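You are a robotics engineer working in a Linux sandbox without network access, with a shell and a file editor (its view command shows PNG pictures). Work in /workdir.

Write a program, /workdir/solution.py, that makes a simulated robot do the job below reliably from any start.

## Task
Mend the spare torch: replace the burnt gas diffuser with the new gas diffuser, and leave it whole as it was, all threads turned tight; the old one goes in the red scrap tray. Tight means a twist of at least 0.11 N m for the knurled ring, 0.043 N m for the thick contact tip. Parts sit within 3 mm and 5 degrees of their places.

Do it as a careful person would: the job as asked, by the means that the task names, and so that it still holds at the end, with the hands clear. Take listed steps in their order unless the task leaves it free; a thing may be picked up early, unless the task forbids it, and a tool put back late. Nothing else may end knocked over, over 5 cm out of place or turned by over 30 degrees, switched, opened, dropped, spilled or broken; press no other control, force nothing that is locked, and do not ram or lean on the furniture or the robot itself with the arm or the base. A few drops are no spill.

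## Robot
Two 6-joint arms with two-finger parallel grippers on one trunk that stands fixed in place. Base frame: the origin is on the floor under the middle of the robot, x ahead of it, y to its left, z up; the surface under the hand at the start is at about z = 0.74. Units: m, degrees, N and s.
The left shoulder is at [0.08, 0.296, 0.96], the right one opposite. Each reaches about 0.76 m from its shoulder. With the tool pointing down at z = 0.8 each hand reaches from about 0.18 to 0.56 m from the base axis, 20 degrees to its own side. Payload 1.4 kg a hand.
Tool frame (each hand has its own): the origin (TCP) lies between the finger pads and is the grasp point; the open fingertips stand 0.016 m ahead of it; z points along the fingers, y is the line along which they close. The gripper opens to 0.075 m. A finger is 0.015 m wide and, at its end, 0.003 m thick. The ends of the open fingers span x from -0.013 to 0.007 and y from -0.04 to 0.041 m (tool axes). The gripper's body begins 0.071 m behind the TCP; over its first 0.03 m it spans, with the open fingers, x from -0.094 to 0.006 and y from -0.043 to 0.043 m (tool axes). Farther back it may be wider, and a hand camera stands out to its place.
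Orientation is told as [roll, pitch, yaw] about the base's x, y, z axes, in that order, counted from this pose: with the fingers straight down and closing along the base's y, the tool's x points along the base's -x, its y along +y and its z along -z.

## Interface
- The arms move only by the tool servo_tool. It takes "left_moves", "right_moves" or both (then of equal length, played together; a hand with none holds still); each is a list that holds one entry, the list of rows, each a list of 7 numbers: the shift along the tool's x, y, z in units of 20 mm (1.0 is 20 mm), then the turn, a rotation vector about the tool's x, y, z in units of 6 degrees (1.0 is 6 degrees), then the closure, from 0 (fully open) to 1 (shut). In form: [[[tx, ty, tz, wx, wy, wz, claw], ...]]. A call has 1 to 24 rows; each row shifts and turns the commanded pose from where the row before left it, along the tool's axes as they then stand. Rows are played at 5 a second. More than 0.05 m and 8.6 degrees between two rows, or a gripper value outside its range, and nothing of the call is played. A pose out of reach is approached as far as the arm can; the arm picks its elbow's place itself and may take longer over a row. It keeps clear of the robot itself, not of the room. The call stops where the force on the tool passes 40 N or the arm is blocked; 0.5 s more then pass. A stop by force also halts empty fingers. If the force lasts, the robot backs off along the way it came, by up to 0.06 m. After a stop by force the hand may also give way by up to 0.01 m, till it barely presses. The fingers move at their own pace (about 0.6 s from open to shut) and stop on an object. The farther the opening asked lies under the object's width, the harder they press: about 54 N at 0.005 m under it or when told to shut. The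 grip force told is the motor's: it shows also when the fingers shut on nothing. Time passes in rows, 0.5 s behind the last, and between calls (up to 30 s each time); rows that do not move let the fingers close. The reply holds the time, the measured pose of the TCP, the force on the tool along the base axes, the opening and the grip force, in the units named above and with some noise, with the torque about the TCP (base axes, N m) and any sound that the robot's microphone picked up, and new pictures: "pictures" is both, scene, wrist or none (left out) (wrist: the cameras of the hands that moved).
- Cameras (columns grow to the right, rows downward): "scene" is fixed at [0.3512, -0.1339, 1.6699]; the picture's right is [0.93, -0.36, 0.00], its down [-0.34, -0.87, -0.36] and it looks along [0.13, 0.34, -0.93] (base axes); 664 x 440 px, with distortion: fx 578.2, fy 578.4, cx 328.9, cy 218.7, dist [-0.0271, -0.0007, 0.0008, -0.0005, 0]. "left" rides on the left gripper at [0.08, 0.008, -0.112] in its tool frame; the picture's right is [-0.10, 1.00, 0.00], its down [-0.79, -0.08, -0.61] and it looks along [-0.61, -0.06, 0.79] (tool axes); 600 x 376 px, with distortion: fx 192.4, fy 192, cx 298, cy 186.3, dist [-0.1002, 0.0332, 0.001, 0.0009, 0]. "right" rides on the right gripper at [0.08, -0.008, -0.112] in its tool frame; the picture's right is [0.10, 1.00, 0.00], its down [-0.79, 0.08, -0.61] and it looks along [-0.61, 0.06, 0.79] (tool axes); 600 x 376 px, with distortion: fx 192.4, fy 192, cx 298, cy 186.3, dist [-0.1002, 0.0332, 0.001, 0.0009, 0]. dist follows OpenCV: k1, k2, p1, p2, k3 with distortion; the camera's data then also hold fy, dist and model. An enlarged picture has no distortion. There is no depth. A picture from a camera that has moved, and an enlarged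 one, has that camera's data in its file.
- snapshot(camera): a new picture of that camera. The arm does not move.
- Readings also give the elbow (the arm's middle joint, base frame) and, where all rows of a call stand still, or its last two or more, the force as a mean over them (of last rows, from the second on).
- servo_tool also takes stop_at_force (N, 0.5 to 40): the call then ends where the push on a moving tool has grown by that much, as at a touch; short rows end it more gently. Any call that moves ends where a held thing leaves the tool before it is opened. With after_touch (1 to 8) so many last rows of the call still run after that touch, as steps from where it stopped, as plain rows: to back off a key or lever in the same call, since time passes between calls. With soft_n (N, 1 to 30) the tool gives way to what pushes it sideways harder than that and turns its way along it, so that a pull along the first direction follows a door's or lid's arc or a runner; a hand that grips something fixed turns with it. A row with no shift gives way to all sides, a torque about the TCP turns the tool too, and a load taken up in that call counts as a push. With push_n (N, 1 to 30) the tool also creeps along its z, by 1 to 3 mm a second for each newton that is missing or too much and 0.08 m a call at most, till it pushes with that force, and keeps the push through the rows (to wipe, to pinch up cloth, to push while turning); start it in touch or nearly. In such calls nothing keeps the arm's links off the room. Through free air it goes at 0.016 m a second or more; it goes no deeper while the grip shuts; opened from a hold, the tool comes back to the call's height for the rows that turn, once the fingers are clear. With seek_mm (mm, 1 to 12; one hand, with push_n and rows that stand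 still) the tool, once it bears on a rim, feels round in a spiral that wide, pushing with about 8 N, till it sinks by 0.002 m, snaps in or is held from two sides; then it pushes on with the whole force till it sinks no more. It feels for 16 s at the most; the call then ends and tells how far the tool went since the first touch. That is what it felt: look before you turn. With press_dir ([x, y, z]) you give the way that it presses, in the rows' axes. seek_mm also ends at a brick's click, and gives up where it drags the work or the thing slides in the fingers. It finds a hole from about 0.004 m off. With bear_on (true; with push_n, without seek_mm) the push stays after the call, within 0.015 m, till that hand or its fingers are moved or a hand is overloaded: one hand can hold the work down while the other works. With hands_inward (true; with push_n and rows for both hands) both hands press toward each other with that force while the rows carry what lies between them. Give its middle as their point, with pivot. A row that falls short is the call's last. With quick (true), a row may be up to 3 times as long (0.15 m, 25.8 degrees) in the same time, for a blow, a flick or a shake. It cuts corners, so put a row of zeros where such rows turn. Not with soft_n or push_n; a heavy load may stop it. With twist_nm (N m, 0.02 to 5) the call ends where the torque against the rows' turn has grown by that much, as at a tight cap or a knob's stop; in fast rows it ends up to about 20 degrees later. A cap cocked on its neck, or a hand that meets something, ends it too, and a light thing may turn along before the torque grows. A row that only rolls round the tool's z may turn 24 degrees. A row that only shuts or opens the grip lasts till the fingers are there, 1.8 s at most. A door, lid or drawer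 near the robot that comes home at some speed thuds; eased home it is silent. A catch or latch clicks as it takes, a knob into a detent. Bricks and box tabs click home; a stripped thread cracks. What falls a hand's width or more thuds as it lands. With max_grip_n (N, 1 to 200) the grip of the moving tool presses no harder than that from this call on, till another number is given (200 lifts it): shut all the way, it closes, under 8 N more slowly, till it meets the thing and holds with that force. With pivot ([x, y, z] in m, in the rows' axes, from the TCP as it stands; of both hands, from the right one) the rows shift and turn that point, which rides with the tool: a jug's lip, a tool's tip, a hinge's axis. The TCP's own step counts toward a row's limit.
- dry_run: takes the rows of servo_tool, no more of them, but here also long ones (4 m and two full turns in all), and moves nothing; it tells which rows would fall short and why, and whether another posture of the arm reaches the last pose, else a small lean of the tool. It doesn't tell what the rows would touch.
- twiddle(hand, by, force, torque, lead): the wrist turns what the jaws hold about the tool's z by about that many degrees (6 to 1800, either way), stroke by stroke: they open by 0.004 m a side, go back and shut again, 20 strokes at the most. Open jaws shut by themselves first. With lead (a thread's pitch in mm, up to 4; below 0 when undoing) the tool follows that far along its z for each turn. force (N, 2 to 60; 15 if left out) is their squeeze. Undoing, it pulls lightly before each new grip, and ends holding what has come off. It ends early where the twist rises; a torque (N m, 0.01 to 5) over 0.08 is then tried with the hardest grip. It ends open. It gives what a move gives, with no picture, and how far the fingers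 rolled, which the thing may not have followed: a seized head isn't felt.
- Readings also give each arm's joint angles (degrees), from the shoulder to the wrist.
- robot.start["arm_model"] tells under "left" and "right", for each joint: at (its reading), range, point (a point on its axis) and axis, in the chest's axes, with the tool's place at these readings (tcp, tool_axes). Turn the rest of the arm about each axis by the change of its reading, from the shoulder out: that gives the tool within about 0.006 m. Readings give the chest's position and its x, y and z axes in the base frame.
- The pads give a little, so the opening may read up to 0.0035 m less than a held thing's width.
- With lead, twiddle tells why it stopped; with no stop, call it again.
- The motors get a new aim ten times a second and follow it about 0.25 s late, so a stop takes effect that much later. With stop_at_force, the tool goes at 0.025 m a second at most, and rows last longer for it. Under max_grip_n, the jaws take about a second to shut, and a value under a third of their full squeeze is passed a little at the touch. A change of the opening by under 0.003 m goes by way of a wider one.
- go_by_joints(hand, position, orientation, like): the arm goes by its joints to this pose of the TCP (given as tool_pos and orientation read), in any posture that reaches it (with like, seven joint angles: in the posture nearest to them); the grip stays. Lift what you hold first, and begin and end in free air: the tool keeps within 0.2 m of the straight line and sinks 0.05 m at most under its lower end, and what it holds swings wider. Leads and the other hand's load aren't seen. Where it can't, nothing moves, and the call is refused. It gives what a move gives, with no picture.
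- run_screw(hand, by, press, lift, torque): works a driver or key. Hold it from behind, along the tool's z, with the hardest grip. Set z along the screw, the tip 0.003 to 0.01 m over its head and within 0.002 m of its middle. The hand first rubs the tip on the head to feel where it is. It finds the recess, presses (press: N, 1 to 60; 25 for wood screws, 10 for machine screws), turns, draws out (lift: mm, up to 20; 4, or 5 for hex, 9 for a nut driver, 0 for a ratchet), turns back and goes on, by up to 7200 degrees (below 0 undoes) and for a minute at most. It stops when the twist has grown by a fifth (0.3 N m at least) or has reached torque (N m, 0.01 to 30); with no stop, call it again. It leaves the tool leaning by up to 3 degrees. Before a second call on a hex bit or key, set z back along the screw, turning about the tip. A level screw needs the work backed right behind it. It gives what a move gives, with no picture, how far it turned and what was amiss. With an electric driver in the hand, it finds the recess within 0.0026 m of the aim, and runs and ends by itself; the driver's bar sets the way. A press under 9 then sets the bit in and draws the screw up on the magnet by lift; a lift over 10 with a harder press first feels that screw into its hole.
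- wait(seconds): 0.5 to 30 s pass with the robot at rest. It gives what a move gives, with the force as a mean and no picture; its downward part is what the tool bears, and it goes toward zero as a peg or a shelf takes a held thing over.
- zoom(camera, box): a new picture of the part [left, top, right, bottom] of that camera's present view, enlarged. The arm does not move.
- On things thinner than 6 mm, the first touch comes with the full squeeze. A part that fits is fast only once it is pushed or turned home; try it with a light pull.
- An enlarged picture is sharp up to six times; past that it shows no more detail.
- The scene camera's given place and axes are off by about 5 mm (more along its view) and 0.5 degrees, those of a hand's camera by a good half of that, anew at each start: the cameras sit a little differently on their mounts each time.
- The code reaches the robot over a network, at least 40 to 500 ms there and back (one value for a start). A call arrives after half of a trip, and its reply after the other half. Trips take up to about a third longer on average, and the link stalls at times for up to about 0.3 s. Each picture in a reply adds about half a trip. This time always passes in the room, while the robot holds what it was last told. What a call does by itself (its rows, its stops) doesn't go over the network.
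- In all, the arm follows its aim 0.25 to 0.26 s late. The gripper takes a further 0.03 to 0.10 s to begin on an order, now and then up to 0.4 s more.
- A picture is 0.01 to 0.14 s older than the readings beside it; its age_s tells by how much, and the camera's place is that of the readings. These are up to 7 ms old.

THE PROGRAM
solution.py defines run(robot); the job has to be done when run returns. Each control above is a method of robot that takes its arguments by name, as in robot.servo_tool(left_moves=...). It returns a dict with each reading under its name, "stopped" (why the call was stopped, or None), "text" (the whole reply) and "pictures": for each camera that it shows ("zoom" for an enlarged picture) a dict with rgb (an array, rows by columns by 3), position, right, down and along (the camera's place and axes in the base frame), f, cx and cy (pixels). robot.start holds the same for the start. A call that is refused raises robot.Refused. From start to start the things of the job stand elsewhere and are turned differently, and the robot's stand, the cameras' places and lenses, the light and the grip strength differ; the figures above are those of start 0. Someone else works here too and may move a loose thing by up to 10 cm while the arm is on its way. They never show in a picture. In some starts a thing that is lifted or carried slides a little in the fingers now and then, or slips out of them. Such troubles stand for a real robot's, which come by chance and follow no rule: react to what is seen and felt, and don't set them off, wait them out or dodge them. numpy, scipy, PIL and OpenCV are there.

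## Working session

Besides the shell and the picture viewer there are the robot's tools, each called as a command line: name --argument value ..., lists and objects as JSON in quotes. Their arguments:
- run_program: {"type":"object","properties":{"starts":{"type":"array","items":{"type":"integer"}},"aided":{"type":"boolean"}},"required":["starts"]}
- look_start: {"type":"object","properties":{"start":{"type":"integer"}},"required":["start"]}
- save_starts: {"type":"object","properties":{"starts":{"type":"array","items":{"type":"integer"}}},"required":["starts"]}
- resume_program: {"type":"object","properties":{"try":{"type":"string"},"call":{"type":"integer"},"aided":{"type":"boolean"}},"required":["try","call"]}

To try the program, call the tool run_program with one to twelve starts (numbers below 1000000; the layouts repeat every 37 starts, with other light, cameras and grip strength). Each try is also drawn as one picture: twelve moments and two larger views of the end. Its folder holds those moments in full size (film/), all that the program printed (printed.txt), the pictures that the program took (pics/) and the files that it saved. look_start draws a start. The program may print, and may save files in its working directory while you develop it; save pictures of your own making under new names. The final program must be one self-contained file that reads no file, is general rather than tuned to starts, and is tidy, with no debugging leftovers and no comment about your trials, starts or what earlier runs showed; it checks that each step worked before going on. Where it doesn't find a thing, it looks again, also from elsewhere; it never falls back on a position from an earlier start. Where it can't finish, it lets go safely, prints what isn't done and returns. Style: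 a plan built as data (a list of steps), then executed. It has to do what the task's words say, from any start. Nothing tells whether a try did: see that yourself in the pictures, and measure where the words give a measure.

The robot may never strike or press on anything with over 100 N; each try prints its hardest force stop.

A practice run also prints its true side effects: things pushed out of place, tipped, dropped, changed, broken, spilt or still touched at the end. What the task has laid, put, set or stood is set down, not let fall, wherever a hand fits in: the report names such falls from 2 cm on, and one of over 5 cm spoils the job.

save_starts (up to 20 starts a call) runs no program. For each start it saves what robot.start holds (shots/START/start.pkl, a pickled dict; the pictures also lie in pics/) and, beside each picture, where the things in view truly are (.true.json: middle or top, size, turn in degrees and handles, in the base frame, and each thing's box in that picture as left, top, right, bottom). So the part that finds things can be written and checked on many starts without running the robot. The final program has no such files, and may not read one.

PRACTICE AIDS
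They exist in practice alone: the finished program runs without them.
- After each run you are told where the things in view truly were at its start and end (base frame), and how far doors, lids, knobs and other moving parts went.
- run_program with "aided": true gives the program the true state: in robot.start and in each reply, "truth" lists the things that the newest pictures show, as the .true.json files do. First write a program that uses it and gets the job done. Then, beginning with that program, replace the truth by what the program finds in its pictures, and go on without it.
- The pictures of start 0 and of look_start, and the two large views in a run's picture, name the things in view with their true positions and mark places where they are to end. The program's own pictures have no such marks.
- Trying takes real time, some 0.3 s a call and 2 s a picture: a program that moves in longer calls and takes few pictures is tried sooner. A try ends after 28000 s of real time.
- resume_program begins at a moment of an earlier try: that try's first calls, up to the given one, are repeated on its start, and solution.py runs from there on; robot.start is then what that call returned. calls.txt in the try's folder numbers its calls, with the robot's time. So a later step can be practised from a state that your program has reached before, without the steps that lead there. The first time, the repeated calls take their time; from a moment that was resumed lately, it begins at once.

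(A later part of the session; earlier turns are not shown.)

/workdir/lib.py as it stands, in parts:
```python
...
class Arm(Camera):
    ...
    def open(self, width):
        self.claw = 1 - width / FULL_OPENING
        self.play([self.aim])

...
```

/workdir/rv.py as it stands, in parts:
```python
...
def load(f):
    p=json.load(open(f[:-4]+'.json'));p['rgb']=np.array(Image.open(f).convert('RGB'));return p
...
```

```bash
cd /workdir && cat src/a_base.py src/d_arm.py
```

```text
"""Mends the spare MIG torch: takes its front end apart, swaps the gas diffuser and rebuilds it.

Places are told in the bench frame: its origin lies on the board's top face under the torch's
stem, x points away from the robot and z up. Units are metres, degrees and newtons.
"""
import itertools
from collections import namedtuple

import cv2
import numpy as np
from scipy import ndimage
from scipy.spatial.transform import Rotation

UP = np.array([0.0, 0.0, 1.0])
MM = 1e-3


class Trouble(Exception):
    """A step did not work."""


# ---------------------------------------------------------------- geometry

def frame(axes=np.eye(3), origin=(0, 0, 0)):
    out = np.eye(4)
    out[:3, :3], out[:3, 3] = axes, origin
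    return out


def rotation(vector):
    """Matrix of a rotation vector given in degrees."""
    return cv2.Rodrigues(np.radians(np.asarray(vector, float)))[0]


def rotation_vector(matrix):
    skew = (matrix - matrix.T)[[2, 0, 1], [1, 2, 0]] / 2
    sine = np.linalg.norm(skew)
    return skew / max(sine, 1e-15) * np.degrees(np.arctan2(sine, (np.trace(matrix) - 1) / 2))


def pose(origin, yaw=0.0, pitch=0.0, roll=0.0):
    return frame(rotation([0, 0, yaw]) @ rotation([0, pitch, 0]) @ rotation([roll, 0, 0]), origin)


def angles(at):
    """Yaw, pitch and roll of a pose."""
    return np.degrees([np.arctan2(at[1, 0], at[0, 0]), -np.arcsin(np.clip(at[2, 0], -1, 1)),
                       np.arctan2(at[2, 1], at[2, 2])])


def inverse(at):
    return frame(at[:3, :3].T, -at[:3, :3].T @ at[:3, 3])


def carry(at, points):
    return np.asarray(points, float) @ at[:3, :3].T + at[:3, 3]


def shifted(at, by):
    return frame(at[:3, :3], at[:3, 3] + by)


def nudged(at, twist):
    """A pose shifted by twist[:3] and turned about its own origin by twist[3:6]."""
    return frame(rotation(twist[3:6]) @ at[:3, :3], at[:3, 3] + twist[:3])


def gap(start, goal):
    """The twist that nudges start onto goal."""
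    return np.r_[goal[:3, 3] - start[:3, 3], rotation_vector(goal[:3, :3] @ start[:3, :3].T)]


def best(choices):
    """The choice whose first entry, its merit, is highest."""
    return max(choices, key=lambda choice: choice[0])


def unit(vectors):
    return vectors / (np.linalg.norm(vectors, axis=-1, keepdims=True) + 1e-12)


def slopes(function, at, step=1e-5):
    """Jacobian of a function, by differences."""
    here = function(at)
    return np.stack([(function(at + step * e) - here) / step for e in np.eye(len(at))], -1)


# ---------------------------------------------------------------- the arm

JOINTS = [0, 1, 3, 4, 5, 6]
SHOULDER, ELBOW, WRIST, ROLL = 1, 2, 3, 5
FULL_OPENING = 0.075

# The hand frame sits between the fingertips, with z pointing at the wrist's pitch joint. Upright,
# the hand can spin a part about z while the stiff-running shoulder and elbow stand still.
HAND = frame(rotation([0, 180 + 9.9, 0]), [0.001, 0, 0.016])

GIVE = np.array([0.34, 0.06, 0.03, 0.05, 0.14, 0.07])   # share of a lag that the gears add to it
DRAG = np.array([0.55, 1.6, 0.8, 1.1, 1.0, 0.85])       # usual lag by friction
LEAN = np.array([0.0, -0.25, -0.2, 0.0, 0.0, 0.0])      # usual lag by weight
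DELAY = np.array([0.03, 0.03, 0.03, 0.08, 0.14, 0.2])   # seconds that a joint trails its aim
JUMP = np.array([0.35, 0.55, 0.55, 0.9, 0.7, 0.6])      # a joint that breaks loose goes this far
SCATTER = np.array([0.1, 0.16, 0.2, 0.1, 0.08, 0.15])   # and stops at least this far off

# The errors of the arm's readings: joint offsets, sag, passing joint errors, the twist of the
# bench frame, and the plate's x, y and yaw on the board.
OFFSET, SAG, PASSING, BENCH, PLATE_AT = slice(0, 6), slice(6, 12), slice(12, 18), slice(18, 24), slice(24, 27)
ERROR_MEAN = np.r_[np.zeros(6), 0, 1.5, 0, 4, 10, 0, np.zeros(6), 0, 0, 0.005, 0, -1, 0, np.zeros(3)]
ERROR_SIZE = np.r_[0.7, 1, 1, 2, 2, 4, 0.01, 1.5, 1.5, 3, 3, 0.5, 0.06, 0.04, 0.04, 0.1, 0.1, 0.1,
                   0.012, 0.012, 0.005, 0.4, 0.6, 0.7, 0.002, 0.002, 1]

WIDE = (70 / 600, 0.0, 530 / 600, 288 / 376)
FINGERTIPS = (215 / 600, 120 / 376, 385 / 600, 226 / 376)


def read_tool(reply, side):
    roll, pitch, yaw = reply[side + "_orientation"]
    return pose(reply[side + "_tool_pos"], yaw, pitch, roll) @ np.diag([-1.0, 1, -1, 1])


class Chain:
    """An arm's nominal kinematics in the base frame."""

    def __init__(self, start, side):
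        model = start["arm_model"][side]
        self.home, self.limits, self.points, self.axes = (
            np.array(model[key], float)[JOINTS] for key in ("at", "range", "point", "axis"))
        self.chest = frame(np.array(start["chest axes"]).T, start["chest position"])
        u, _, vt = np.linalg.svd(np.array(model["tool_axes"]).T)
        self.tip = frame(u @ vt, model["tcp"])

    def forward(self, joints):
        """The tool's pose, and each joint's axis and a point on it."""
        at, axes, points = self.chest, [], []
        for axis, point, by in zip(self.axes, self.points, joints - self.home):
            axes.append(at[:3, :3] @ axis)
            points.append(carry(at, point))
            turn = rotation(axis * by)
            at = at @ frame(turn, point - turn @ point)
        return at @ self.tip, np.array(axes), np.array(points)

    def levers(self, joints, point=(0, 0, 0)):
        """The twist of a point of the tool for one degree of each joint."""
        tool, axes, points = self.forward(joints)
        return np.c_[np.radians(np.cross(axes, carry(tool, point) - points)), axes].T

    def joints_for(self, tool, joints):
        scale = np.array([300, 300, 300, 1, 1, 1])
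        for _ in range(8):
            lever = self.levers(joints) * scale[:, None]
            miss = gap(self.forward(joints)[0], tool) * scale
            joints = joints + np.linalg.solve(lever.T @ lever + 1e-5 * np.eye(6), lever.T @ miss).clip(-20, 20)
        return joints


class Friction:
    """Learns how far each joint comes to rest behind its aim, by angle and direction."""

    def __init__(self):
        self.stops = [[] for _ in JOINTS]

    def note(self, joint, angle, direction, lag):
        surprise = np.clip(lag - LEAN[joint] - direction * DRAG[joint], -1.5, 1.5)
        self.stops[joint] = self.stops[joint][-79:] + [(angle, direction, surprise)]

    def lag(self, joints, directions):
        """Expected lags for rows of joint angles; direction 0 is the middle of the dead band."""
        joints, directions = np.atleast_2d(joints), np.atleast_2d(directions)
        lags = LEAN + directions * DRAG
        for j, stops in enumerate(self.stops):
            if stops:
                angle, direction, surprise = np.array(stops).T

                def kinship(a, d):
                    near = np.exp(-((a[:, None] - angle) / 4) ** 2 / 2)
                    return 0.04 + 0.04 * near + d[:, None] * direction * (0.06 + 0.01 * near)

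                noise = np.diag(0.004 + 0.001 * np.arange(len(stops))[::-1])
                lags[:, j] += kinship(joints[:, j], directions[:, j]) @ np.linalg.solve(
                    kinship(angle, direction) + noise, surprise)
        return np.where(directions, lags, lags.clip(LEAN - 0.4, LEAN + 0.4))


class Arm(Camera):
    """One soft arm, steered by its joints and placed by what its camera sees of the board."""

    def __init__(self, robot, side):
        super().__init__(robot, side)
        self.chain, self.friction = Chain(robot.start, side), Friction()
        self.limits = self.chain.limits + [[3, -3], [3, -3], [20, -3], [2, -2], [3, -3], [4, -4]]
        self.errors, self.doubt = ERROR_MEAN.copy(), np.diag(ERROR_SIZE ** 2)
        self.told_mount = self.mount = inverse(read_tool(robot.start, side)) @ self.lens.told
        self.aim = self.joints = self.last_seen = self.chain.home
        self.base, self.reply, self.claw = np.eye(4), robot.start, 0.0
        self.calibrated = self.sees_plate = False

    # -- where the hand is

    def tool_at(self, joints, errors=None):
        errors = self.errors if errors is None else errors
        weight = -np.degrees(self.chain.levers(joints, (-0.03, 0, -0.12))[2])
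        true = joints + errors[OFFSET] + errors[SAG] * weight + errors[PASSING]
        return nudged(np.eye(4), errors[BENCH]) @ self.base @ self.chain.forward(true)[0]

    def hand_at(self, joints):
        return self.tool_at(joints) @ HAND

    def levers(self, joints):
        lever = self.chain.levers(joints, HAND[:3, 3])
        return np.vstack([self.base[:3, :3] @ lever[:3], self.base[:3, :3] @ lever[3:]])

    @property
    def hand(self):
        return self.hand_at(self.joints)

    @property
    def eye(self):
        return self.tool_at(self.joints) @ self.mount

    @property
    def shoulder(self):
        return carry(self.base @ self.chain.chest, self.chain.points[0])

    @property
    def opening(self):
        return self.reply[self.name + "_gripper_width"]

    @property
    def plate(self):
        return self.errors[PLATE_AT]

    def heading(self, place):
        """The yaw that points from the shoulder at a place; there the wrist's roll is centred."""
        x, y = (place - self.shoulder)[:2]
        return np.degrees(np.arctan2(y, x)) + self.errors[ROLL]

    def solve(self, goal, joints=None, free=range(6)):
        """Joint angles for a pose of the hand, and how far they miss it (mm and degrees together)."""
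        joints, free = np.array(self.joints if joints is None else joints), list(free)
        scale = np.array([1e3, 1e3, 1e3, 0.5, 0.5, 0.5])
        for _ in range(30):
            miss = gap(self.hand_at(joints), goal) * scale
            lever = self.levers(joints)[:, free] * scale[:, None]
            before = joints.copy()
            step = np.linalg.solve(lever.T @ lever + 1e-3 * np.eye(len(free)), lever.T @ miss)
            joints[free] += step / max(1, abs(step).max() / 20)
            joints = joints.clip(*self.limits.T)
            if abs(joints - before).max() < 0.01:
                break
        return joints, np.linalg.norm(gap(self.hand_at(joints), goal) * scale)

    # -- talking to the robot

    def hear(self, reply):
        """Takes in a reply: the joints are a blend of their own readings and the tool's."""
        self.reply = reply
        read = np.array(reply[self.name + "_joint angles"])[JOINTS]
        scale = np.array([1e4, 1e4, 1e4, 30, 30, 30])
        lever = self.chain.levers(read) * scale[:, None]
        miss = gap(self.chain.forward(read)[0], read_tool(reply, self.name)) * scale
        read = read + np.linalg.solve(lever.T @ lever + 900 * np.eye(6), lever.T @ miss)
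        self.joints = read - GIVE * np.clip(self.aim - read, -1.2 * DRAG, 1.2 * DRAG)

    def jump(self, tool):
        """Sends the tool to a pose in the base frame, which also makes its aim known exactly."""
        yaw, pitch, roll = angles(tool @ np.diag([-1.0, 1, -1, 1]))
        reply = self.robot.go_by_joints(hand=self.name, position=tool[:3, 3].tolist(),
                                        orientation=[float(roll), float(pitch), float(yaw)],
                                        like=self.reply[self.name + "_joint angles"])
        self.aim = self.chain.joints_for(tool, np.array(reply[self.name + "_joint angles"])[JOINTS])
        self.hear(reply)

    def slack(self):
        """The middle of each joint's dead band: aimed there, the hand pushes on nothing."""
        return self.joints + self.friction.lag(self.joints, np.zeros(6))[0]

    def reset_aim(self):
        self.jump(self.chain.forward(self.slack())[0])

    def play(self, aims, **options):
        """Plays a list of aims for the joints, five a second."""
        aims = [aim for a, b in zip([self.aim, *aims], aims)
                for aim in np.linspace(a, b, int(abs(b - a).sum() / 24) + 2)[1:]]
        rows, at = [], self.chain.forward(self.aim)[0]
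        for aim in aims:
            goal = self.chain.forward(aim)[0]
            twist = gap(np.eye(4), inverse(at) @ goal)
            rows.append([*twist[:3] / 0.02, *twist[3:] / 6, self.claw])
            at = goal
        for first in range(0, len(rows), 24):
            part = np.array(rows[first:first + 24]).round(9)
            quick = np.linalg.norm(part[:, :3], axis=1).max() > 2.45 or np.linalg.norm(part[:, 3:6], axis=1).max() > 1.4
            reply = self.robot.servo_tool(**{self.name + "_moves": [part.tolist()]}, **options,
                                          **({"quick": True} if quick else {}))
            self.aim = np.array(aims[first + len(part) - 1])
            self.hear(reply)
            if reply["stopped"] or "out of reach" in reply["text"]:
                short = abs(self.aim - self.joints).max() > 5
                self.reset_aim()
                if reply["stopped"] or short:
                    raise Trouble("a move ended early (%s)" % (reply["stopped"] or "out of reach"))

    def open(self, width):
        self.claw = 1 - width / FULL_OPENING
        self.play([self.aim])

    def shut(self, force):
        self.claw = 1.0
        self.play([self.aim] * 3, max_grip_n=force)

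    # -- moving

    def rest(self):
        self.play([self.slack()])

    def follow(self, path, free=True, hold=2, extra=0.0):
        """Leads the joints along a path, with each aim set ahead by what friction and delay will take."""
        path = np.array(path)
        steps = np.diff(np.vstack([self.joints, path]), axis=0)
        directions, way, turned_at = np.zeros_like(path), np.zeros(6), self.joints.copy()
        for k, joints in enumerate(path):
            ahead = path[min(k + 1, len(path) - 1)]
            onward = np.where((ahead - joints) * steps[k] > 0, ahead, joints)
            way = np.where(abs(onward - turned_at) > 0.35 * JUMP, np.sign(onward - turned_at), way)
            turned_at = np.where((joints - turned_at) * way > 0, joints, turned_at)
            directions[k] = way
        times = 0.2 * np.arange(len(path))
        early = np.transpose([np.interp(times + delay, times, joint) for delay, joint in zip(DELAY, path.T)])
        aims = early + self.friction.lag(path, directions) + extra
        self.play([*aims, *[aims[-1]] * hold])
        last_run = (steps * np.cumprod((directions == way)[::-1], axis=0)[::-1]).sum(0)
        for j in np.flatnonzero(free & (way * last_run > 0.9 * JUMP)):
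            self.friction.note(j, self.joints[j], way[j], self.aim[j] - self.joints[j])

    def line(self, goal, joints=None, stride=0.02, swing=8.0, free=range(6)):
        """A path of joint angles that takes the hand straight to a pose, and its worst miss."""
        joints = self.joints if joints is None else joints
        start, end = (np.r_[at[:3, 3], angles(at)] for at in (self.hand_at(joints), goal))
        length = max(np.linalg.norm((end - start)[:3]) / stride, np.linalg.norm((end - start)[3:]) / swing)
        pace = np.r_[0.5, np.ones(int(length)), 0.5, 0.2] if length > 0.5 else np.ones(2)
        path, worst = [], 0.0
        for share in np.cumsum(pace) / pace.sum():
            values = start + share * (end - start)
            joints, miss = self.solve(pose(values[:3], *values[3:]), joints, free)
            path.append(joints)
            worst = max(worst, miss)
        return path, worst

    def move(self, *goals, stride=0.02, swing=8.0, free=True):
        path = []
        for goal in goals:
            leg, miss = self.line(goal, path[-1] if path else None, stride, swing)
            if miss > 4:
                raise Trouble("a place is out of the %s arm's reach" % self.name)
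            path += leg
        self.follow(path, free)

    def settle(self, goal, within=(0.6, 0.6, 0.8), tilt=1.0, point=(0, 0, 0), slant=(0, 0), tries=6):
        """Brings a point of the hand to where the goal pose has it, within so many mm along x, y, z.

        Joints stick and then jump, but stop at a repeatable lag. So only the few that are needed
        move, and one that has little to go first backs off. `slant` is how far the goal lies aside
        for each unit of height above it. Returns whether it got there."""
        spot = frame(origin=point)
        scale = np.diag(1 / np.r_[np.multiply(within, MM), tilt, tilt, 3.0])
        scale[:2, 2] = -np.diag(scale)[:2] * slant
        scatter = SCATTER
        for attempt in range(tries + 1):
            miss = scale @ gap(self.hand @ spot, goal @ spot)
            if abs(miss).max() < 1 or attempt == tries:
                return abs(miss).max() < 1
            lever = self.levers(self.joints)
            lever[:3] += np.radians(np.cross(lever[3:].T, self.hand[:3, :3] @ point)).T
            lever = scale @ lever
            choices = []
            for used in itertools.product((0, 1), repeat=6):
                part = lever * used
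                step = np.linalg.solve(part.T @ part + 0.02 * np.eye(6), part.T @ miss)
                left = miss - lever @ step
                cost = (left ** 2 + left ** 4).sum() + 0.2 * ((part * scatter) ** 2).sum() + 0.03 * sum(used)
                choices.append((cost + 100 * (abs(left).max() > 0.9), step))
            step = min(choices, key=lambda choice: choice[0])[1]
            short = (abs(step) > 1e-6) & (abs(step) < JUMP)
            away = np.where(np.isin(range(6), (SHOULDER, ELBOW)), np.sign(lever[2]), -np.sign(step))
            back = self.joints + short * (away * 1.2 * JUMP + step * (away * step > 0))
            end = self.joints + step
            to_go = np.linspace(1, 0, int(abs(step).max()) + 4)[1:, None] ** 2
            self.follow([back] * (4 * short.any()) + list(end + to_go * (back - end)))
            self.note("settle", miss, step, self.joints - end)  # dev
            if abs(self.joints - end).max() > 3.5:
                raise Trouble("something is in the %s hand's way" % self.name)
            scatter = np.maximum(scatter, 0.7 * abs(self.joints - end))
            scale *= 0.96

    # -- looking

    def find_mount(self):
        self.mount = fit_fingers(self.picture(FINGERTIPS), self.told_mount, self.opening)

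    def expect(self, plate):
        """Takes another camera's word for the plate's place, and allows for a board that has shifted."""
        self.errors[PLATE_AT] = plate
        self.doubt[PLATE_AT, :] = self.doubt[:, PLATE_AT] = 0
        self.doubt[PLATE_AT, PLATE_AT] = np.diag(ERROR_SIZE[PLATE_AT]) ** 2
        self.doubt[BENCH, BENCH] += np.diag([0.002, 0.002, 0, 0, 0, 0.5]) ** 2

    def locate(self):
        """Looks at the board and corrects the errors of the readings, as a Kalman filter does."""
        keep = np.ones(len(self.errors))
        keep[PASSING] = 0.8 * np.exp(-abs(self.joints - self.last_seen).sum() / 40)
        self.errors = self.errors * keep
        self.doubt = self.doubt * np.outer(keep, keep) + np.diag((1 - keep ** 2) * ERROR_SIZE ** 2)
        self.doubt[PLATE_AT, PLATE_AT] += np.diag([0.00015, 0.00015, 0.15]) ** 2
        self.last_seen = self.joints
        view = self.picture(WIDE)
        camera = view.pose
        effect = slopes(lambda e: np.r_[gap(camera, self.tool_at(self.joints, e) @ self.mount), e[PLATE_AT]],
                        self.errors)
        spread = effect @ self.doubt @ effect.T
        sizes, ways = np.linalg.eigh(spread[3:6, 3:6])
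        vague = np.sqrt(sizes[-1])
        starts = [np.zeros(3)] if vague < 1.5 else [
            ways @ (np.sqrt(sizes) * k) for k in itertools.product((-1, 0, 1), (-1, 0, 1), (-2, -1, 0, 1, 2))]
        fits = []
        for start in starts:
            view.pose = camera
            values = spread[:, 3:6] @ np.linalg.solve(spread[3:6, 3:6], start)
            fits.append(fit_outline(view, self.plate, spread, (20, 12, 6, 3, 2)[0 if vague > 0.5 else 2:], values))
        view.pose = camera
        values = max(fits, key=lambda fit: fit[2].sum())[0]
        values, covariance, counts = fit_outline(view, self.plate, spread, (3, 2), values)
        self.note("locate", counts, values * np.r_[[1e3] * 3, 1, 1, 1, 1e3, 1e3, 1], self.plate * [1e3, 1e3, 1])  # dev
        self.sees_plate = counts[1] > 22
        if not self.calibrated and counts.sum() < 45:
            raise Trouble("the board's edges do not show in the hand's camera")
        if counts.sum() < 20:
            view.pose = camera
            return view
        gain = self.doubt @ effect.T @ np.linalg.inv(spread)
        self.errors = self.errors + gain @ values
        self.doubt = self.doubt - gain @ (spread - covariance) @ gain.T
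        for _ in range(2):
            left = gap(self.tool_at(self.joints) @ self.mount, view.pose)
            self.errors = self.errors + gain @ np.r_[left, 0, 0, 0]
        return view
```

```bash
cd /workdir && cat e18.py src/dev.py build.py ed.py; sed -n 1,70p src/c_parts.py; ls runs | tail -30
```

```text
def _reaches(self, goal):
    joints, miss = self.solve(goal, self.chain.home)
    return (56 if np.hypot(*goal[:2,3])<0.05 else 42) < joints[ELBOW] < 150 and joints[WRIST] < 80 and miss < 4
Hand.reaches=_reaches
main=run

# ---- dev harness
import pickle, traceback, time
np.set_printoptions(precision=2, suppress=True, linewidth=220)
DBG = open('dbg.txt', 'w')
class Log:
    def __init__(s, robot):
        s.r = robot; s.start = robot.start; s.Refused = robot.Refused; s.log = [('start', {}, s.strip(robot.start))]; s.t = 0; s.npic = 0
    def strip(s, r):
        d = dict(r); d['pictures'] = {c: {k: v for k, v in p.items() if k != 'rgb'} for c, p in r.get('pictures', {}).items()}; return d
    def __getattr__(s, n):
        f = getattr(s.r, n)
        def g(**k):
            r = f(**k); s.log.append((n, k, s.strip(r))); s.t = r.get('time_s', s.t); s.npic += len(r.get('pictures', {}))
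            odd = [l for l in r['text'].split('\n') if not l.startswith(('left_', 'right_', 'chest', 'time_s', 'left joints allow', 'right joints allow', 'taken', 'stops so far')) and 'times; it has' not in l]
            if odd or r['stopped']: note('!!', n, r['stopped'], odd)
            return r
        return g
LOG = None; VIEWS = []
def fmt(a):
    if isinstance(a, (float, np.floating)): return '%.3g' % a if abs(a) < 100 else '%.0f' % a
    return ' '.join(str(a).split()).replace('[ ', '[')
def note(*a): print('#%d p%d %.0fs' % (len(LOG.log) - 1, LOG.npic, LOG.t), *map(fmt, a), file=DBG, flush=True)
Camera.note = staticmethod(note)
_pic = Camera.picture
def _picture(self, box):
    v = _pic(self, box); VIEWS.append((LOG.npic, v, dict(side=self.name, mount=self.mount, joints=self.joints, aim=self.aim, opening=self.opening, plate=self.plate.copy(), guess=v.pose.copy(), grip=self.grip) if self.name != 'scene' else {}))
    if len(VIEWS) > 6 and VIEWS[-7][2]: VIEWS[-7][1].rgb = None
    return v
Camera.picture = _picture
def wr(arm):
    r=arm.reply;s=arm.name;return np.array(r.get(s+'_mean force',r[s+'_contact_force'])).round(1),r[s+'_ft_torque'][2],r[s+'_gripper_width']*1e3,r[s+'_finger_force']
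Arm.tell = lambda self, *a: note(*a, show(self.hand), 'foot', self.foot * 1e3, *wr(self))
def show(at): return np.r_[at[:3, 3] * 1e3, angles(at)].round(1)
class _P(pickle.Pickler):
    def persistent_id(s, o):
        if isinstance(o, Log): return 'robot'
        if isinstance(o, np.ndarray) and o.size > 1e5: return 'cls:None' if o is not s.keep else 'jpg:' + cv2.imencode('.jpg', np.uint8(o), [1, 92])[1].tobytes().hex()
        if isinstance(o, Part): return 'cls:' + [k for k, v in globals().items() if v is o][0]
        if isinstance(o, type) and globals().get(o.__name__) is o: return 'cls:' + o.__name__
        if callable(o) and getattr(o, '__globals__', None) is globals() and not hasattr(o, '__self__'): return 'cls:' + o.__qualname__
class _U(pickle.Unpickler):
    def persistent_load(s, i): return LOG if i == 'robot' else np.float32(cv2.imdecode(np.frombuffer(bytes.fromhex(i[4:]), np.uint8), 1)) if i[:3] == 'jpg' else eval(i[4:])
def checkpoint(name, state):
    with open('ck_%s.pkl' % name, 'wb') as f: p = _P(f); p.keep = state[0].overview and state[0].overview.first_view.rgb; p.dump(state)
    note('CHECKPOINT', name, 'call', getattr(LOG.r, '_n', None))
def restore(blob):
    import io, base64, zlib
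    return _U(io.BytesIO(zlib.decompress(base64.b64decode(blob)))).load()
def harness(main):
    def run(robot):
        global LOG
        LOG = Log(robot)
        try: main(LOG)
        except Exception as e: print(traceback.format_exc(), file=DBG); print('EXC', repr(e))
        finally:
            pickle.dump(LOG.log, open('log.pkl', 'wb')); pickle.dump([(n, v.pose, d) for n, v, d in VIEWS], open('views.pkl', 'wb')); note('cpu', time.process_time()); DBG.flush()
    return run
"""build.py final | dev [experiment.py] [checkpoint.pkl]"""
import sys,glob,re,base64,zlib
src=''.join(open(f).read() for f in sorted(glob.glob('src/[a-z]_*.py')))
if sys.argv[1]=='final':
    src=''.join(l for l in src.splitlines(True) if not l.rstrip().endswith('# dev')).rstrip()+'\n'
    src=re.sub(r'\n+(# -{20,})',r'\n\n\n\1',src)
    open('solution.py','w').write(src)
else:
    open('lib.py','w').write(src+'\nnp.set_printoptions(precision=2,suppress=True,linewidth=220)\ndef note(*a): pass\nCamera.note=staticmethod(note)\n')
    if sys.argv[1]=='lib': sys.exit()
    src+=open('src/dev.py').read()
    if len(sys.argv)>3: src+='\nBLOB=%r\n'%base64.b64encode(zlib.compress(open(sys.argv[3],'rb').read())).decode()
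    src+=open(sys.argv[2]).read() if len(sys.argv)>2 and sys.argv[2]!='-' else '\nmain=run\n'
    open('solution.py','w').write(src+'\nrun=harness(main)\n')
def sub(f,a,b,n=1):
    f='src/'+f+'.py';s=open(f).read();assert a in s,(f,a);open(f,'w').write(s.replace(a,b) if n==0 else s.replace(a,b,n))
def cut(f,a,b,new):
    """replace from a up to (not including) b"""
    f='src/'+f+'.py';s=open(f).read();i=s.index(a);j=s.index(b,i+1) if b else len(s);open(f,'w').write(s[:i]+new+s[j:])


# ---------------------------------------------------------------- round parts

class Part:
    """A round part of the torch, with lengths given in mm.

    section: radius and height of its corners; tint: its hue; seat: the height of its foot on the torch;
    hold, width, force: how high above its foot, how wide and how hard it is gripped;
    ledges: the heights where it can catch on its way down the stem, each with the play there;
    turns, twist: the length of its thread and the torque (N m) to which it is tightened."""

    def __init__(self, name, section, tint, seat, hold, width, force, ledges=((91, 0.7),), turns=0, twist=0.0):
        self.name, self.tint, self.force, self.turns, self.twist = name, tint, force, turns, twist
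        self.profile, self.ledges = MM * np.array(section), MM * np.array(ledges)
        self.seat, self.hold, self.width = MM * seat, MM * hold, MM * width
        self.radius, self.height = self.profile.max(0)


STEM_TOP = 0.091
PITCH = 0.001
SLEEVE = [(6.1, 0), (10.1, 0), (10.35, 0.4), (10.35, 21.7), (6.1, 22), (5.4, 21.2), (5.4, 1.4), (6.1, 0)]
NOZZLE = Part("nozzle", [(12.5, 0), (14.3, 0), (14.3, 18), (14, 56), (11, 86), (9, 86), (12.5, 0)],
              tint=(0.47, 0.3), seat=38, hold=30, width=28, force=40,
              ledges=[(121, 2.5), (87, 1.5), (75, 1.0), (53, 0.7)])
TIP = Part("contact tip", [(0, 0), (1.4, 0), (3, 3), (3, 8), (6, 8.2), (6, 29), (3.4, 37.6), (0.6, 38), (0, 38)],
           tint=(0.55, 0.3), seat=83, hold=13, width=12, force=30, turns=4, twist=0.085)
RING = Part("knurled ring", [(5.9, 0), (8.7, 0), (9.1, 0.6), (9.1, 11), (8.5, 12), (6.2, 12), (5.5, 11.1), (5.5, 1.4),
                             (5.9, 0)], tint=(0.2, 0.5), seat=75, hold=4.5, width=17.5, force=42, turns=3, twist=0.165)
BURNT = Part("burnt diffuser", SLEEVE, tint=(0.22, 0.12), seat=53, hold=6, width=20.7, force=22)
NEW = Part("new diffuser", SLEEVE, tint=(0.02, 0.03), seat=53, hold=6, width=20.7, force=22)


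def solid_edges(profile, eye, spacing=0.0012):
    """The visible rims and outline of a body turned from a profile of (radius, height) pairs.

    Returns points and the edges' directions there."""
    bearing, far = np.arctan2(eye[1], eye[0]), np.hypot(*eye[:2])
    points, along = [], []
    for (r0, z0), (r1, z1) in zip(profile, profile[1:]):
        turns = bearing + np.linspace(0, 2 * np.pi, int(2 * np.pi * r0 / spacing), endpoint=False)
        points += [(r0 * np.cos(a), r0 * np.sin(a), z0) for a in turns]
        along += [(-np.sin(a), np.cos(a), 0) for a in turns]
        touch = (r0 + (r1 - r0) * (eye[2] - z0) / (z1 - z0)) / far if z1 - z0 > 2 * spacing else 1
        for a in bearing + np.array([-1, 1]) * np.arccos(touch) if abs(touch) < 1 else ():
            ends = np.array([(r * np.cos(a), r * np.sin(a), z) for r, z in ((r0, z0), (r1, z1))])
            line = np.linspace(*ends, int((z1 - z0) / spacing) + 1)[1:-1]
            points += list(line)
            along += [unit(ends[1] - ends[0])] * len(line)
    points, along = np.array(points), np.array(along)
    seen = ~pierces(profile, points, unit(eye - points))
    return points[seen], along[seen]


def pierces(profile, points, ways):
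    """Whether rays from points run through the body."""
    cell, low = 0.0001, profile[:, 1].min() - 0.001
    section = np.zeros((int(np.ptp(profile[:, 1]) / cell) + 20, int(profile[:, 0].max() / cell) + 10), np.uint8)
    section = cv2.erode(cv2.fillPoly(section, [np.int32(np.round((profile - [0, low]) / cell))], 1), np.ones((3, 3)))
    rays = points[:, None] + ways[:, None] * np.geomspace(0.0008, 0.1, 50)[:, None]
    rows = np.round((rays[..., 2] - low) / cell).astype(int).clip(0, len(section) - 1)
    columns = np.round(np.hypot(rays[..., 0], rays[..., 1]) / cell).astype(int).clip(0, section.shape[1] - 1)
    return section[rows, columns].any(1)


def twists(x=(0,), y=(0,), z=(0,), pitch=(0,), yaw=(0,)):
    """All combinations of some shifts and turns."""
    return np.array(list(itertools.product(x, y, z, (0,), pitch, yaw)), float)


026_start40
026_start49
026_start50
026_start51
026_start52
026_start53
026_start54
026_start55
026_start56
026_start74
026_start75
026_start76
027_start113
027_start2
027_start48
027_start53
027_start75
027_start76
027_start77
027_start78
027_start79
027_start80
027_start81
027_start82
028_start113
028_start7
028_start76
028_start81
029_start53
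029_start76
```

```bash
cd /workdir && python3 - <<'E'
import json,glob
for s in range(20):
    f=glob.glob(f'shots/{s}/pics/*scene*.true.json')
    if not f: print(s,'none'); continue
    d=json.load(open(f[0]))
    t=d if isinstance(d,list) else d.get('things',d)
    out=[]
    for o in t:
        n=o.get('name','')
        if 'nozzle' in n or 'tray' in n: out.append((n,o.get('middle',o.get('top'))))
    print(s,out)
E
grep -c . runs/027_start76/dbg.txt; grep -n "STEP\|heaved\|tight\|TROUBLE" runs/027_start76/dbg.txt | cut -c1-200
```

```text
0 [('copper nozzle', None), ('red scrap tray', None)]
1 [('copper nozzle', None), ('red scrap tray', None)]
2 [('copper nozzle', None), ('red scrap tray', None)]
3 [('copper nozzle', None), ('red scrap tray', None)]
4 [('copper nozzle', None), ('red scrap tray', None)]
5 [('copper nozzle', None), ('red scrap tray', None)]
6 [('copper nozzle', None), ('red scrap tray', None)]
7 [('copper nozzle', None), ('red scrap tray', None)]
8 [('copper nozzle', None), ('red scrap tray', None)]
9 [('copper nozzle', None), ('red scrap tray', None)]
10 [('copper nozzle', None), ('red scrap tray', None)]
11 [('copper nozzle', None), ('red scrap tray', None)]
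12 [('copper nozzle', None), ('red scrap tray', None)]
13 [('copper nozzle', None), ('red scrap tray', None)]
14 [('copper nozzle', None), ('red scrap tray', None)]
15 [('copper nozzle', None), ('red scrap tray', None)]
16 [('copper nozzle', None), ('red scrap tray', None)]
17 [('copper nozzle', None), ('red scrap tray', None)]
18 [('copper nozzle', None), ('red scrap tray', None)]
19 [('copper nozzle', None), ('red scrap tray', None)]
765
2:#0 p0 0s STEP 0 find the torch, the tray and the new diffuser
8:#8 p4 6s STEP 1 pull the nozzle off
36:#51 p19 88s STEP 2 unscrew the contact tip
110:#142 p38 275s heaved 8 0.748 [0.9 1. 100.8 68.8 -0.2 -2.8] foot [1.53 0.83 87.83] [5.4 -3.3 -4.3] -0.04 11.7 28.5
120:#154 p40 301s heaved 8 4.57 [2.3 4.2 101.2 69.7 -0.1 -3.2] foot [2.94 3.98 88.27] [2.7 -1.7 -1. ] 0 11.3 31.8
125:#157 p42 304s STEP 3 stand the contact tip in its holder
136:#170 p46 328s heaved -9.11 -5.56 [-20.9 137. 21.4 -15.7 -4.1 0.3] foot [-19.46 136.36 8.53] [-1.9 0.9 3. ] 0.02 11.3 32
143:#179 p49 340s TROUBLE ution.py", line 1707, in does step.action(self, step.part) ~~~~~~~~~~~^^^^^^^^^^^^^^^^^ File "solution.py", line 1638, in set_aside self.put(part, self.rest_of(part)) ~~~~~~~
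169:#225 p60 433s heaved -12.3 -5.49 [-16. 136.9 45.1 -107.7 62.2 -0.9] foot [-17.16 136.19 11.83] [-2.4 2.3 5. ] 0.01 11.3 25.5
178:#233 p64 447s heaved -11.2 -4.34 [-17.4 136.2 44.6 -107.1 61.8 -0.7] foot [-18.09 135.46 11.86] [-2.9 2.6 5. ] 0.03 11.3 26.1
191:#245 p68 470s heaved -12.1 -5.28 [-16.4 137.1 44.5 -108.2 61.7 -0.7] foot [-17.2 136.34 11.84] [-3. 2.7 5. ] -0.01 11.3 26
201:#254 p72 486s heaved -9.78 -3.25 [-16. 135.7 44.3 -108.1 61.7 -0.8] foot [-16.75 134.81 11.53] [-2.2 2.1 4.1] -0.02 11.3 26.1
214:#266 p76 509s heaved -12 -5.71 [-18.1 138.4 44.2 -108.6 61.6 -1.8] foot [-19.06 137.55 11.31] [-0.7 0.1 4. ] 0.02 11.3 26
223:#274 p80 523s heaved -9.09 -2.27 [-16.1 136. 44.7 -107. 61.8 0.3] foot [-16.57 135.11 11.82] [-1.8 1.2 5.1] -0.02 11.3 25.5
228:#278 p82 530s TROUBLE ~~~~~~~~~~~^^^^^^ File "solution.py", line 1605, in stand_up return self.put(part, HOLE) ~~~~~~~~^^^^^^^^^^^^ File "solution.py", line 1518, in put hand.enter(HOLE, 0.001) ~~
238:#291 p86 553s heaved -11.7 -4.55 [-17. 136.6 45.1 -106.6 62.2 -0.4] foot [-17.66 135.91 12.16] [-1.4 1.6 4.1] 0.02 11.3 26.1
249:#301 p90 571s heaved -11.4 -3.76 [-17.1 136.6 45.4 -108.4 62.1 -1.9] foot [-18.14 136.1 12.64] [-1.1 1.4 4.1] -0.02 11.3 25.6
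259:#310 p94 588s heaved -12.8 -5.22 [-16.2 136.9 45.6 -107.4 62.4 -0.2] foot [-16.99 136.28 12.53] [-1.6 1.7 4.4] 0.02 11.3 25.9
272:#322 p99 609s heaved -10.3 -3.82 [-16.4 134.6 44.3 -106.6 61.8 0.2] foot [-16.94 133.67 11.44] [-1.4 0.8 3.7] 0.02 11.3 25.9
283:#332 p103 628s heaved -12.3 -5.01 [-18.1 139.6 45.2 -108. 62.1 -1.6] foot [-19.18 138.97 12.34] [-1.8 1.7 4.5] -0.01 11.3 25.7
292:#340 p107 641s heaved -8.66 -1.27 [-15.5 135.5 45.4 -107.1 62.2 0.5] foot [-15.91 134.71 12.4 ] [-0.1 0. 4.1] 0.03 11.3 25.9
303:#353 p111 663s STEP 4 unscrew the knurled ring
339:#403 p123 760s heaved 8 0.469 [-0. 1.2 83.5 69.1 -0.5 -2.3] foot [0.13 1.14 79.02] [2. -1.2 -7. ] 0 17.1 37.5
344:#410 p124 775s heaved 8 12.5 [2.3 2.8 96.8 69.3 -0.1 -3.4] foot [2.56 2.71 92.33] [4. -2.1 -0.5] 0.02 15.8 39.6
349:#413 p126 778s STEP 5 set the knurled ring aside
358:#426 p130 797s STEP 6 put the burnt diffuser in the scrap tray
408:#501 p156 933s STEP 7 slide the new diffuser on
438:#538 p168 1000s heaved -11.7 -8.88 [-0.2 2.1 92.4 -30.1 -25.1 0.2] foot [-0.21 2.12 86.77] [-1.1 0.5 0.9] 0 18.9 21.4
446:#547 p171 1012s STEP 8 start the knurled ring on its thread
482:#589 p184 1088s heaved -12.9 -10.2 [0.1 0.8 91.1 -30.9 -3.3 0.4] foot [-1.23 1.67 86.71] [-2.8 1.6 0.4] 0.06 15.5 40.3
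487:#594 p185 1098s heaved 8 0.276 [-1. 0.7 83.3 -130.1 0.9 2.6] foot [0.44 2.03 79.03] [4.4 -2.5 -7.1] 0.04 16 41
489:#594 p185 1098s STEP 9 tighten the knurled ring
568:#682 p192 1229s tight -0.0167 0.055 [0.07, 0.04, 0.09, 0.14, 0.13, 0.15, 0.22, 0.27]
571:#686 p193 1233s STEP 10 start the contact tip in its thread
596:#717 p204 1284s heaved -9.25 -5.63 [-1.4 1.5 101. -30.8 -3.6 -0. ] foot [-1.32 1.48 87.62] [-2.6 1.5 2. ] 0.02 11.5 25.8
600:#721 p205 1293s heaved 8 -0.0404 [-0.1 1.5 100.8 -130.2 1.6 5.1] foot [1.56 1.56 87.45] [3.8 -2.1 -5. ] 0 12.1 30.7
602:#721 p205 1293s STEP 11 tighten the contact tip
693:#825 p215 1453s tight 0.178 0.05 [0.06, 0.06, 0.03, 0.08, 0.1, 0.13, 0.13, 0.18]
696:#829 p216 1458s STEP 12 press the nozzle on
714:#853 p226 1498s heaved -12.4 -13.8 [-2.8 0.8 141.7 -30.7 -6.6 -0.2] foot [-3.39 1.05 112.59] [-2. 1.2 -0.9] -0.02 28.4 32.2
723:#861 p229 1510s heaved -10.3 -9.64 [-2.5 1.6 109.9 -30.6 -6.7 0.1] foot [-2.95 1.99 80.72] [-2.6 1.2 -0.7] -0.01 28.4 32.3
733:#870 p232 1526s heaved -9.33 -4.17 [-1.4 1.7 102.3 -30.6 -6.8 0.1] foot [-1.85 2.05 73.17] [-0.4 -0.2 0.2] -0.01 28.4 33.3
749:#885 p236 1558s heaved -11.1 -7.55 [-1.8 1.3 78.7 -30.6 -7.7 0. ] foot [-1.9 1.39 49.57] [-2.5 1.1 -0.6] 0 28.4 33.5
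760:#896 p239 1575s STEP 13 see that the burnt diffuser is still in the tray
764:#900 p240 1581s STEP 14 take the hands clear
```

```bash
cd /workdir && python3 - <<'E'
import json,glob
for s in range(20):
    f=glob.glob(f'shots/{s}/pics/*scene*.true.json')
    d=json.load(open(f[0]))
    t=d if isinstance(d,list) else d.get('things',d)
    for o in t:
        if 'nozzle' in o.get('name',''): print(s,[v for k,v in o.items() if 'mid' in k or 'top' in k],end=' ')
E
echo; cat runs/027_start76/printed.txt; sed -n 120,146p runs/027_start76/dbg.txt | cut -c1-230
```

```text
0 [[0.788, 0.874]] 1 [[0.788, 0.874]] 2 [[0.788, 0.874]] 3 [[0.788, 0.874]] 4 [[0.788, 0.874]] 5 [[0.788, 0.874]] 6 [[0.788, 0.874]] 7 [[0.788, 0.874]] 8 [[0.788, 0.874]] 9 [[0.788, 0.874]] 10 [[0.788, 0.874]] 11 [[0.788, 0.874]] 12 [[0.788, 0.874]] 13 [[0.788, 0.874]] 14 [[0.788, 0.874]] 15 [[0.788, 0.874]] 16 [[0.788, 0.874]] 17 [[0.788, 0.874]] 18 [[0.788, 0.874]] 19 [[0.788, 0.874]] 
Could not stand the contact tip in its holder yet: the contact tip does not stand where it was put.
Could not stand the contact tip in its holder yet: the contact tip does not go into its place.
The torch is mended.
#154 p40 301s heaved 8 4.57 [2.3 4.2 101.2 69.7 -0.1 -3.2] foot [2.94 3.98 88.27] [2.7 -1.7 -1. ] 0 11.3 31.8
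#155 p40 304s slid [-0.09 1.3 109. ] [-0.9 2.4 116.6 69.5 0.6 -4.4] foot [0.02 1.9 103.68] [4.9 -2.4 0.3] -0.01 11.3 31.8
#156 p41 304s locate [106 105] [-0.1 -0.12 0.32 -0.08 0.03 0.01 -0.06 -0.06 0.01] [-0.09 1.3 -0.07]
#157 p42 304s inspect contact tip [-0. -0. -13. 0. -0. 0.] [1. -0.4 -13. -0. 3.4 -0.2] 0.571 [-3.1 -0.1 -7.5 0. -0.9 -0.1] 0.616
#157 p42 304s CHECKPOINT s3 call 158
#157 p42 304s STEP 3 stand the contact tip in its holder
#161 p43 312s locate [145 25] [-0.13 -0.35 -0.48 0.01 0.04 -0.06 -0.05 -0.15 0.03] [-0.15 1.24 -0.06]
#162 p44 312s inspect contact tip [1. -0.4 -13. -0. 3.4 -0.2] [0.6 -0.3 -13. 0. 5.2 0.1] 0.67 [-0.8 -0.1 -10.1 0. 0.8 0.2] 0.696
#163 p44 315s slid [-17.3 135.6 18. ] [-19.3 136.9 31.3 -16.6 -5.4 0.2] foot [-17.66 136.11 18.41] [4.2 -1.1 -0.9] -0.01 11.3 32.2
#164 p45 315s locate [138 25] [0.01 -0.03 0.05 -0.02 -0.03 0.01 -0.02 -0.01 0.03] [-0.2 1.09 -0.02]
#165 p45 318s settle [3.58 -1.58 -1.58 -0.21 0.25 0.04] [0. 0.42 0. -0.71 -0.15 0. ] [0.16 -0.39 0.05 -0.28 0.57 0.04]
#166 p45 320s settle [-1.2 -0.41 -1.55 -0.32 1.03 0.04] [0. 0.37 0. 0.21 0. 0.8 ] [-0.09 0.26 0.02 -0.17 -0.02 0.08]
#167 p45 323s settle [-0.76 -0.4 1.13 -0.26 0.42 -0.24] [0. 0. -0.56 0.74 0. 0.55] [0.07 0.05 -0.13 0.51 -0.01 -0. ]
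#168 p45 325s settle [1.87 0.05 0.04 -0.26 -0.07 -0.37] [0. 0.2 -0.36 0. 0. -0.63] [-0.05 0.2 0.07 0. -0. 0.09]
#169 p46 325s locate [135 25] [-0.09 0.14 -0.06 0.01 0.03 0.04 -0.04 -0.03 0.03] [-0.22 1.08 0. ]
#169 p46 325s approached 1.15 [-15.59 135.12 16. ] [-18.3 136.7 27. -15.6 -4.9 0.3] foot [-16.73 136.04 14.11] [-0.2 -0.4 1.2] 0.02 11.3 31.8
#170 p46 328s heaved -9.11 -5.56 [-20.9 137. 21.4 -15.7 -4.1 0.3] foot [-19.46 136.36 8.53] [-1.9 0.9 3. ] 0.02 11.3 32
#171 p47 328s locate [133 21] [-0.05 0.17 -0.08 -0. 0.02 0.05 -0.02 -0.03 0.03] [-0.26 1.05 0.04]
#172 p47 330s slid [-17.3 135.6 2.99] [-20.8 138.3 21.3 -16.2 -4.6 0.3] foot [-19.25 137.58 8.38] [2. -1.1 5.6] 0.05 11.3 31.7
#173 p47 333s slid [-17.3 135.6 -2.47] [-20.6 137.3 21. -16.3 -4.8 0.3] foot [-19.08 136.61 8.12] [-0.2 -0.1 10.6] 0.04 11.3 31.9
#174 p47 335s slid [-17.3 135.6 -7.93] [-20.1 137.1 20.6 -16.3 -5. 0.3] foot [-18.48 136.39 7.76] [-0.4 -0.1 14.3] 0.06 11.3 31.9
#178 p48 340s locate [153 22] [-0.09 -0.22 0.05 -0.03 0.01 -0.09 -0.01 0.04 0.01] [-0.28 1.02 0.06]
#179 p49 340s spot left contact tip [-18.48 136.39 4. ] [-14.29 134.56 4. 0. 0. ] 0.136
#179 p49 340s TROUBLE ution.py", line 1707, in does step.action(self, step.part) ~~~~~~~~~~~^^^^^^^^^^^^^^^^^ File "solution.py", line 1638, in set_aside self.put(part, self.rest_of(part)) ~~~~~~~~^^^^^^^^^^^^^^^^^^^^^^^^^^ File "
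#183 p50 347s plate [4.5 -0.3 0. ] [0.13 0.35 -0.17]
#184 p51 347s make_out scene contact tip [-18.48 136.39 4. ] [-17.22 138.72 23. ] [-0. -0. 1.] 0.2
#185 p52 347s make_out scene contact tip [-145.5 85.5 -10. ] [-143.8 78.54 -3.15] [-0.59 0.81 -0.05] 0.721
```

```bash
cd /workdir && cat tmp/hold.py; for d in runs/02[5-7]_*; do echo -n "$d "; awk '/STEP 3 /{f=1} /STEP 4 /{f=0} f&&/ slid /{l=$0} f&&/ spot /{print l; exit}' $d/dbg.txt | sed 's/.*foot//' ; done
```

```text
import sys,glob,pickle,re,numpy as np
np.set_printoptions(precision=1,suppress=True,linewidth=200)
V=lambda l:[np.array(x.split(),float) for x in re.findall(r'\[([^\]]*)\]',l)]
rows={2:[],4:[]};bottom=[];first=[]
for d in sorted(sum((glob.glob('runs/%s_*'%a) for a in sys.argv[1:]),[])):
    log=pickle.load(open(d+'/log.pkl','rb'));step=None;b=None
    for l in open(d+'/dbg.txt'):
        m=re.search(r'STEP (\d+)',l)
        if m: step=int(m.group(1))
        if 'TROUBLE' in l: continue
        if step in (2,4):
            name,top,half,hold={2:('contact tip',87,19,13),4:('ring',78,6,4.5)}[step]
            if ' spun ' in l: z=V(l)[0][2]-top
            if ' approached ' in l: za=V(l)[1][2]-V(l)[0][2]
            if ' slid ' in l:
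                k=int(l.split()[0][1:]);t=[t for t in log[k][2].get('truth') or [] if name in t['name']]
                if t: true=V(l)[1][2]-(t[0]['centre'][2]*1e3-750-half);rows[step].append((hold-true,z-true,za-true))
        if step==3 and ' slid ' in l: b=V(l)[2][2]
        if step==3 and (' heaved ' in l or ' wiggled ' in l): f=V(l)[1][2]
    bottom.append(b);first.append(f)
for s,r in rows.items():
    r=np.array(r);print(s,len(r),r.mean(0).round(2).tolist(),r.std(0).round(2).tolist(),r.min(0),r.max(0))
print(np.sort([b for b in bottom if b]));print(np.sort(first))
runs/025_start18  [-16.73 136.16 1.7 ] [0.4 0.6 9.1] -0.02 11.2 26.5
runs/025_start37  [-17.02 136.02 4.4 ] [-0.4 0.1 6.7] 0.01 11.2 26.8
runs/025_start38  [-15.91 135.97 2.78] [-0.4 -0. 8.6] -0.03 11.4 27.1
runs/025_start39  [-15.94 135.29 2.68] [1.7 -0.7 11.4] -0.04 11 32
runs/025_start41  [-16.93 134.96 3.67] [0.5 0.1 8.2] 0.01 11.1 31.3
runs/025_start42  [-16.2 134.91 3.16] [-0. 0.3 8. ] 0 11.4 28.3
runs/025_start43  [-17.01 134.89 2.53] [-0. -0.9 9.9] 0.03 11.2 26.5
runs/025_start44  [-15.73 134.28 2.17] [-0.7 0.5 7.8] -0.02 11.4 28.2
runs/025_start45  [-17.57 134.98 4.34] [0.6 0.4 9.9] -0.02 11.1 27.3
runs/025_start46  [-16.69 136.11 3.43] [-0.5 0.3 8.6] -0.02 11.7 28.1
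runs/025_start47  [-16.74 135.67 3.37] [0.5 0.4 10. ] 0.01 11.3 26.4
runs/025_start48  [-16.5 135.6 3.19] [-0.2 0.8 7.6] 0.02 11.6 27.3
runs/026_start40 runs/026_start49  [-15.59 134.83 2.67] [-1.1 -0.9 8.1] 0.02 11.5 26.9
runs/026_start50  [-17.64 135.18 6.49] [0.6 -0.1 0.8] -0.01 11.4 26.2
runs/026_start51  [-17.04 135.58 4.19] [0.3 -0.7 11.1] 0.02 10.9 27.1
runs/026_start52  [-17.69 135.82 4.3 ] [-0.8 0. 7.5] -0.02 11.3 26.3
runs/026_start53  [-17.29 134.95 2.31] [-0.1 0.1 9.7] 0.02 11.2 31.7
runs/026_start54  [-16.16 135.46 2.71] [-0.3 -0.2 8.7] -0.02 11.6 26.3
runs/026_start55  [-16.9 135.32 3.69] [0.6 0.2 9.4] 0.01 11.2 27.6
runs/026_start56  [-18.7 136.36 3.95] [0.3 0.1 9.7] -0.01 11.2 26.9
runs/026_start74  [-16.24 136.03 3.28] [0.2 0.2 8.6] 0.03 11.2 31.7
runs/026_start75  [-16.91 134.95 2.7 ] [0.5 0.6 8.7] 0 11.1 26.4
runs/026_start76  [-16.47 135.24 4.35] [-0.1 0.1 7.2] 0.02 11 27.1
runs/027_start113  [-16.72 135.16 4.66] [0.3 0.1 6.8] 0.02 11.4 26
runs/027_start2  [-14.75 134.63 1.87] [-2.2 0.4 7.6] 0.02 11.4 27.1
runs/027_start48  [-16.19 136.22 3.24] [-0.2 -0.3 8.6] 0.01 11.2 27.4
runs/027_start53  [-16.58 135. 3.53] [0.4 -0.3 10.3] 0 11.2 30.6
runs/027_start75  [-16.03 135.12 2.47] [0.3 0.1 6.4] 0 11.2 25.7
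runs/027_start76  [-18.48 136.39 7.76] [-0.4 -0.1 14.3] 0.06 11.3 31.9
runs/027_start77  [-16.84 135.44 3.41] [0. -0.1 8.6] 0.02 11.1 30.4
runs/027_start78  [-17.38 135.25 2.69] [-0.3 -0.3 6. ] 0.01 11.5 31.4
runs/027_start79  [-17.84 136.23 4.93] [-0.3 0.4 8.7] -0.01 11.2 31.7
runs/027_start80  [-17.07 135.3 5.16] [2.6 -0.6 0.9] 0.03 11.2 26.8
runs/027_start81  [-17.1 135.38 3.51] [-0.5 -0.4 7.4] -0.01 11.2 30.9
runs/027_start82  [-16.67 135.45 3.34] [0.4 0.6 7.6] -0.02 11.4 26.9
```

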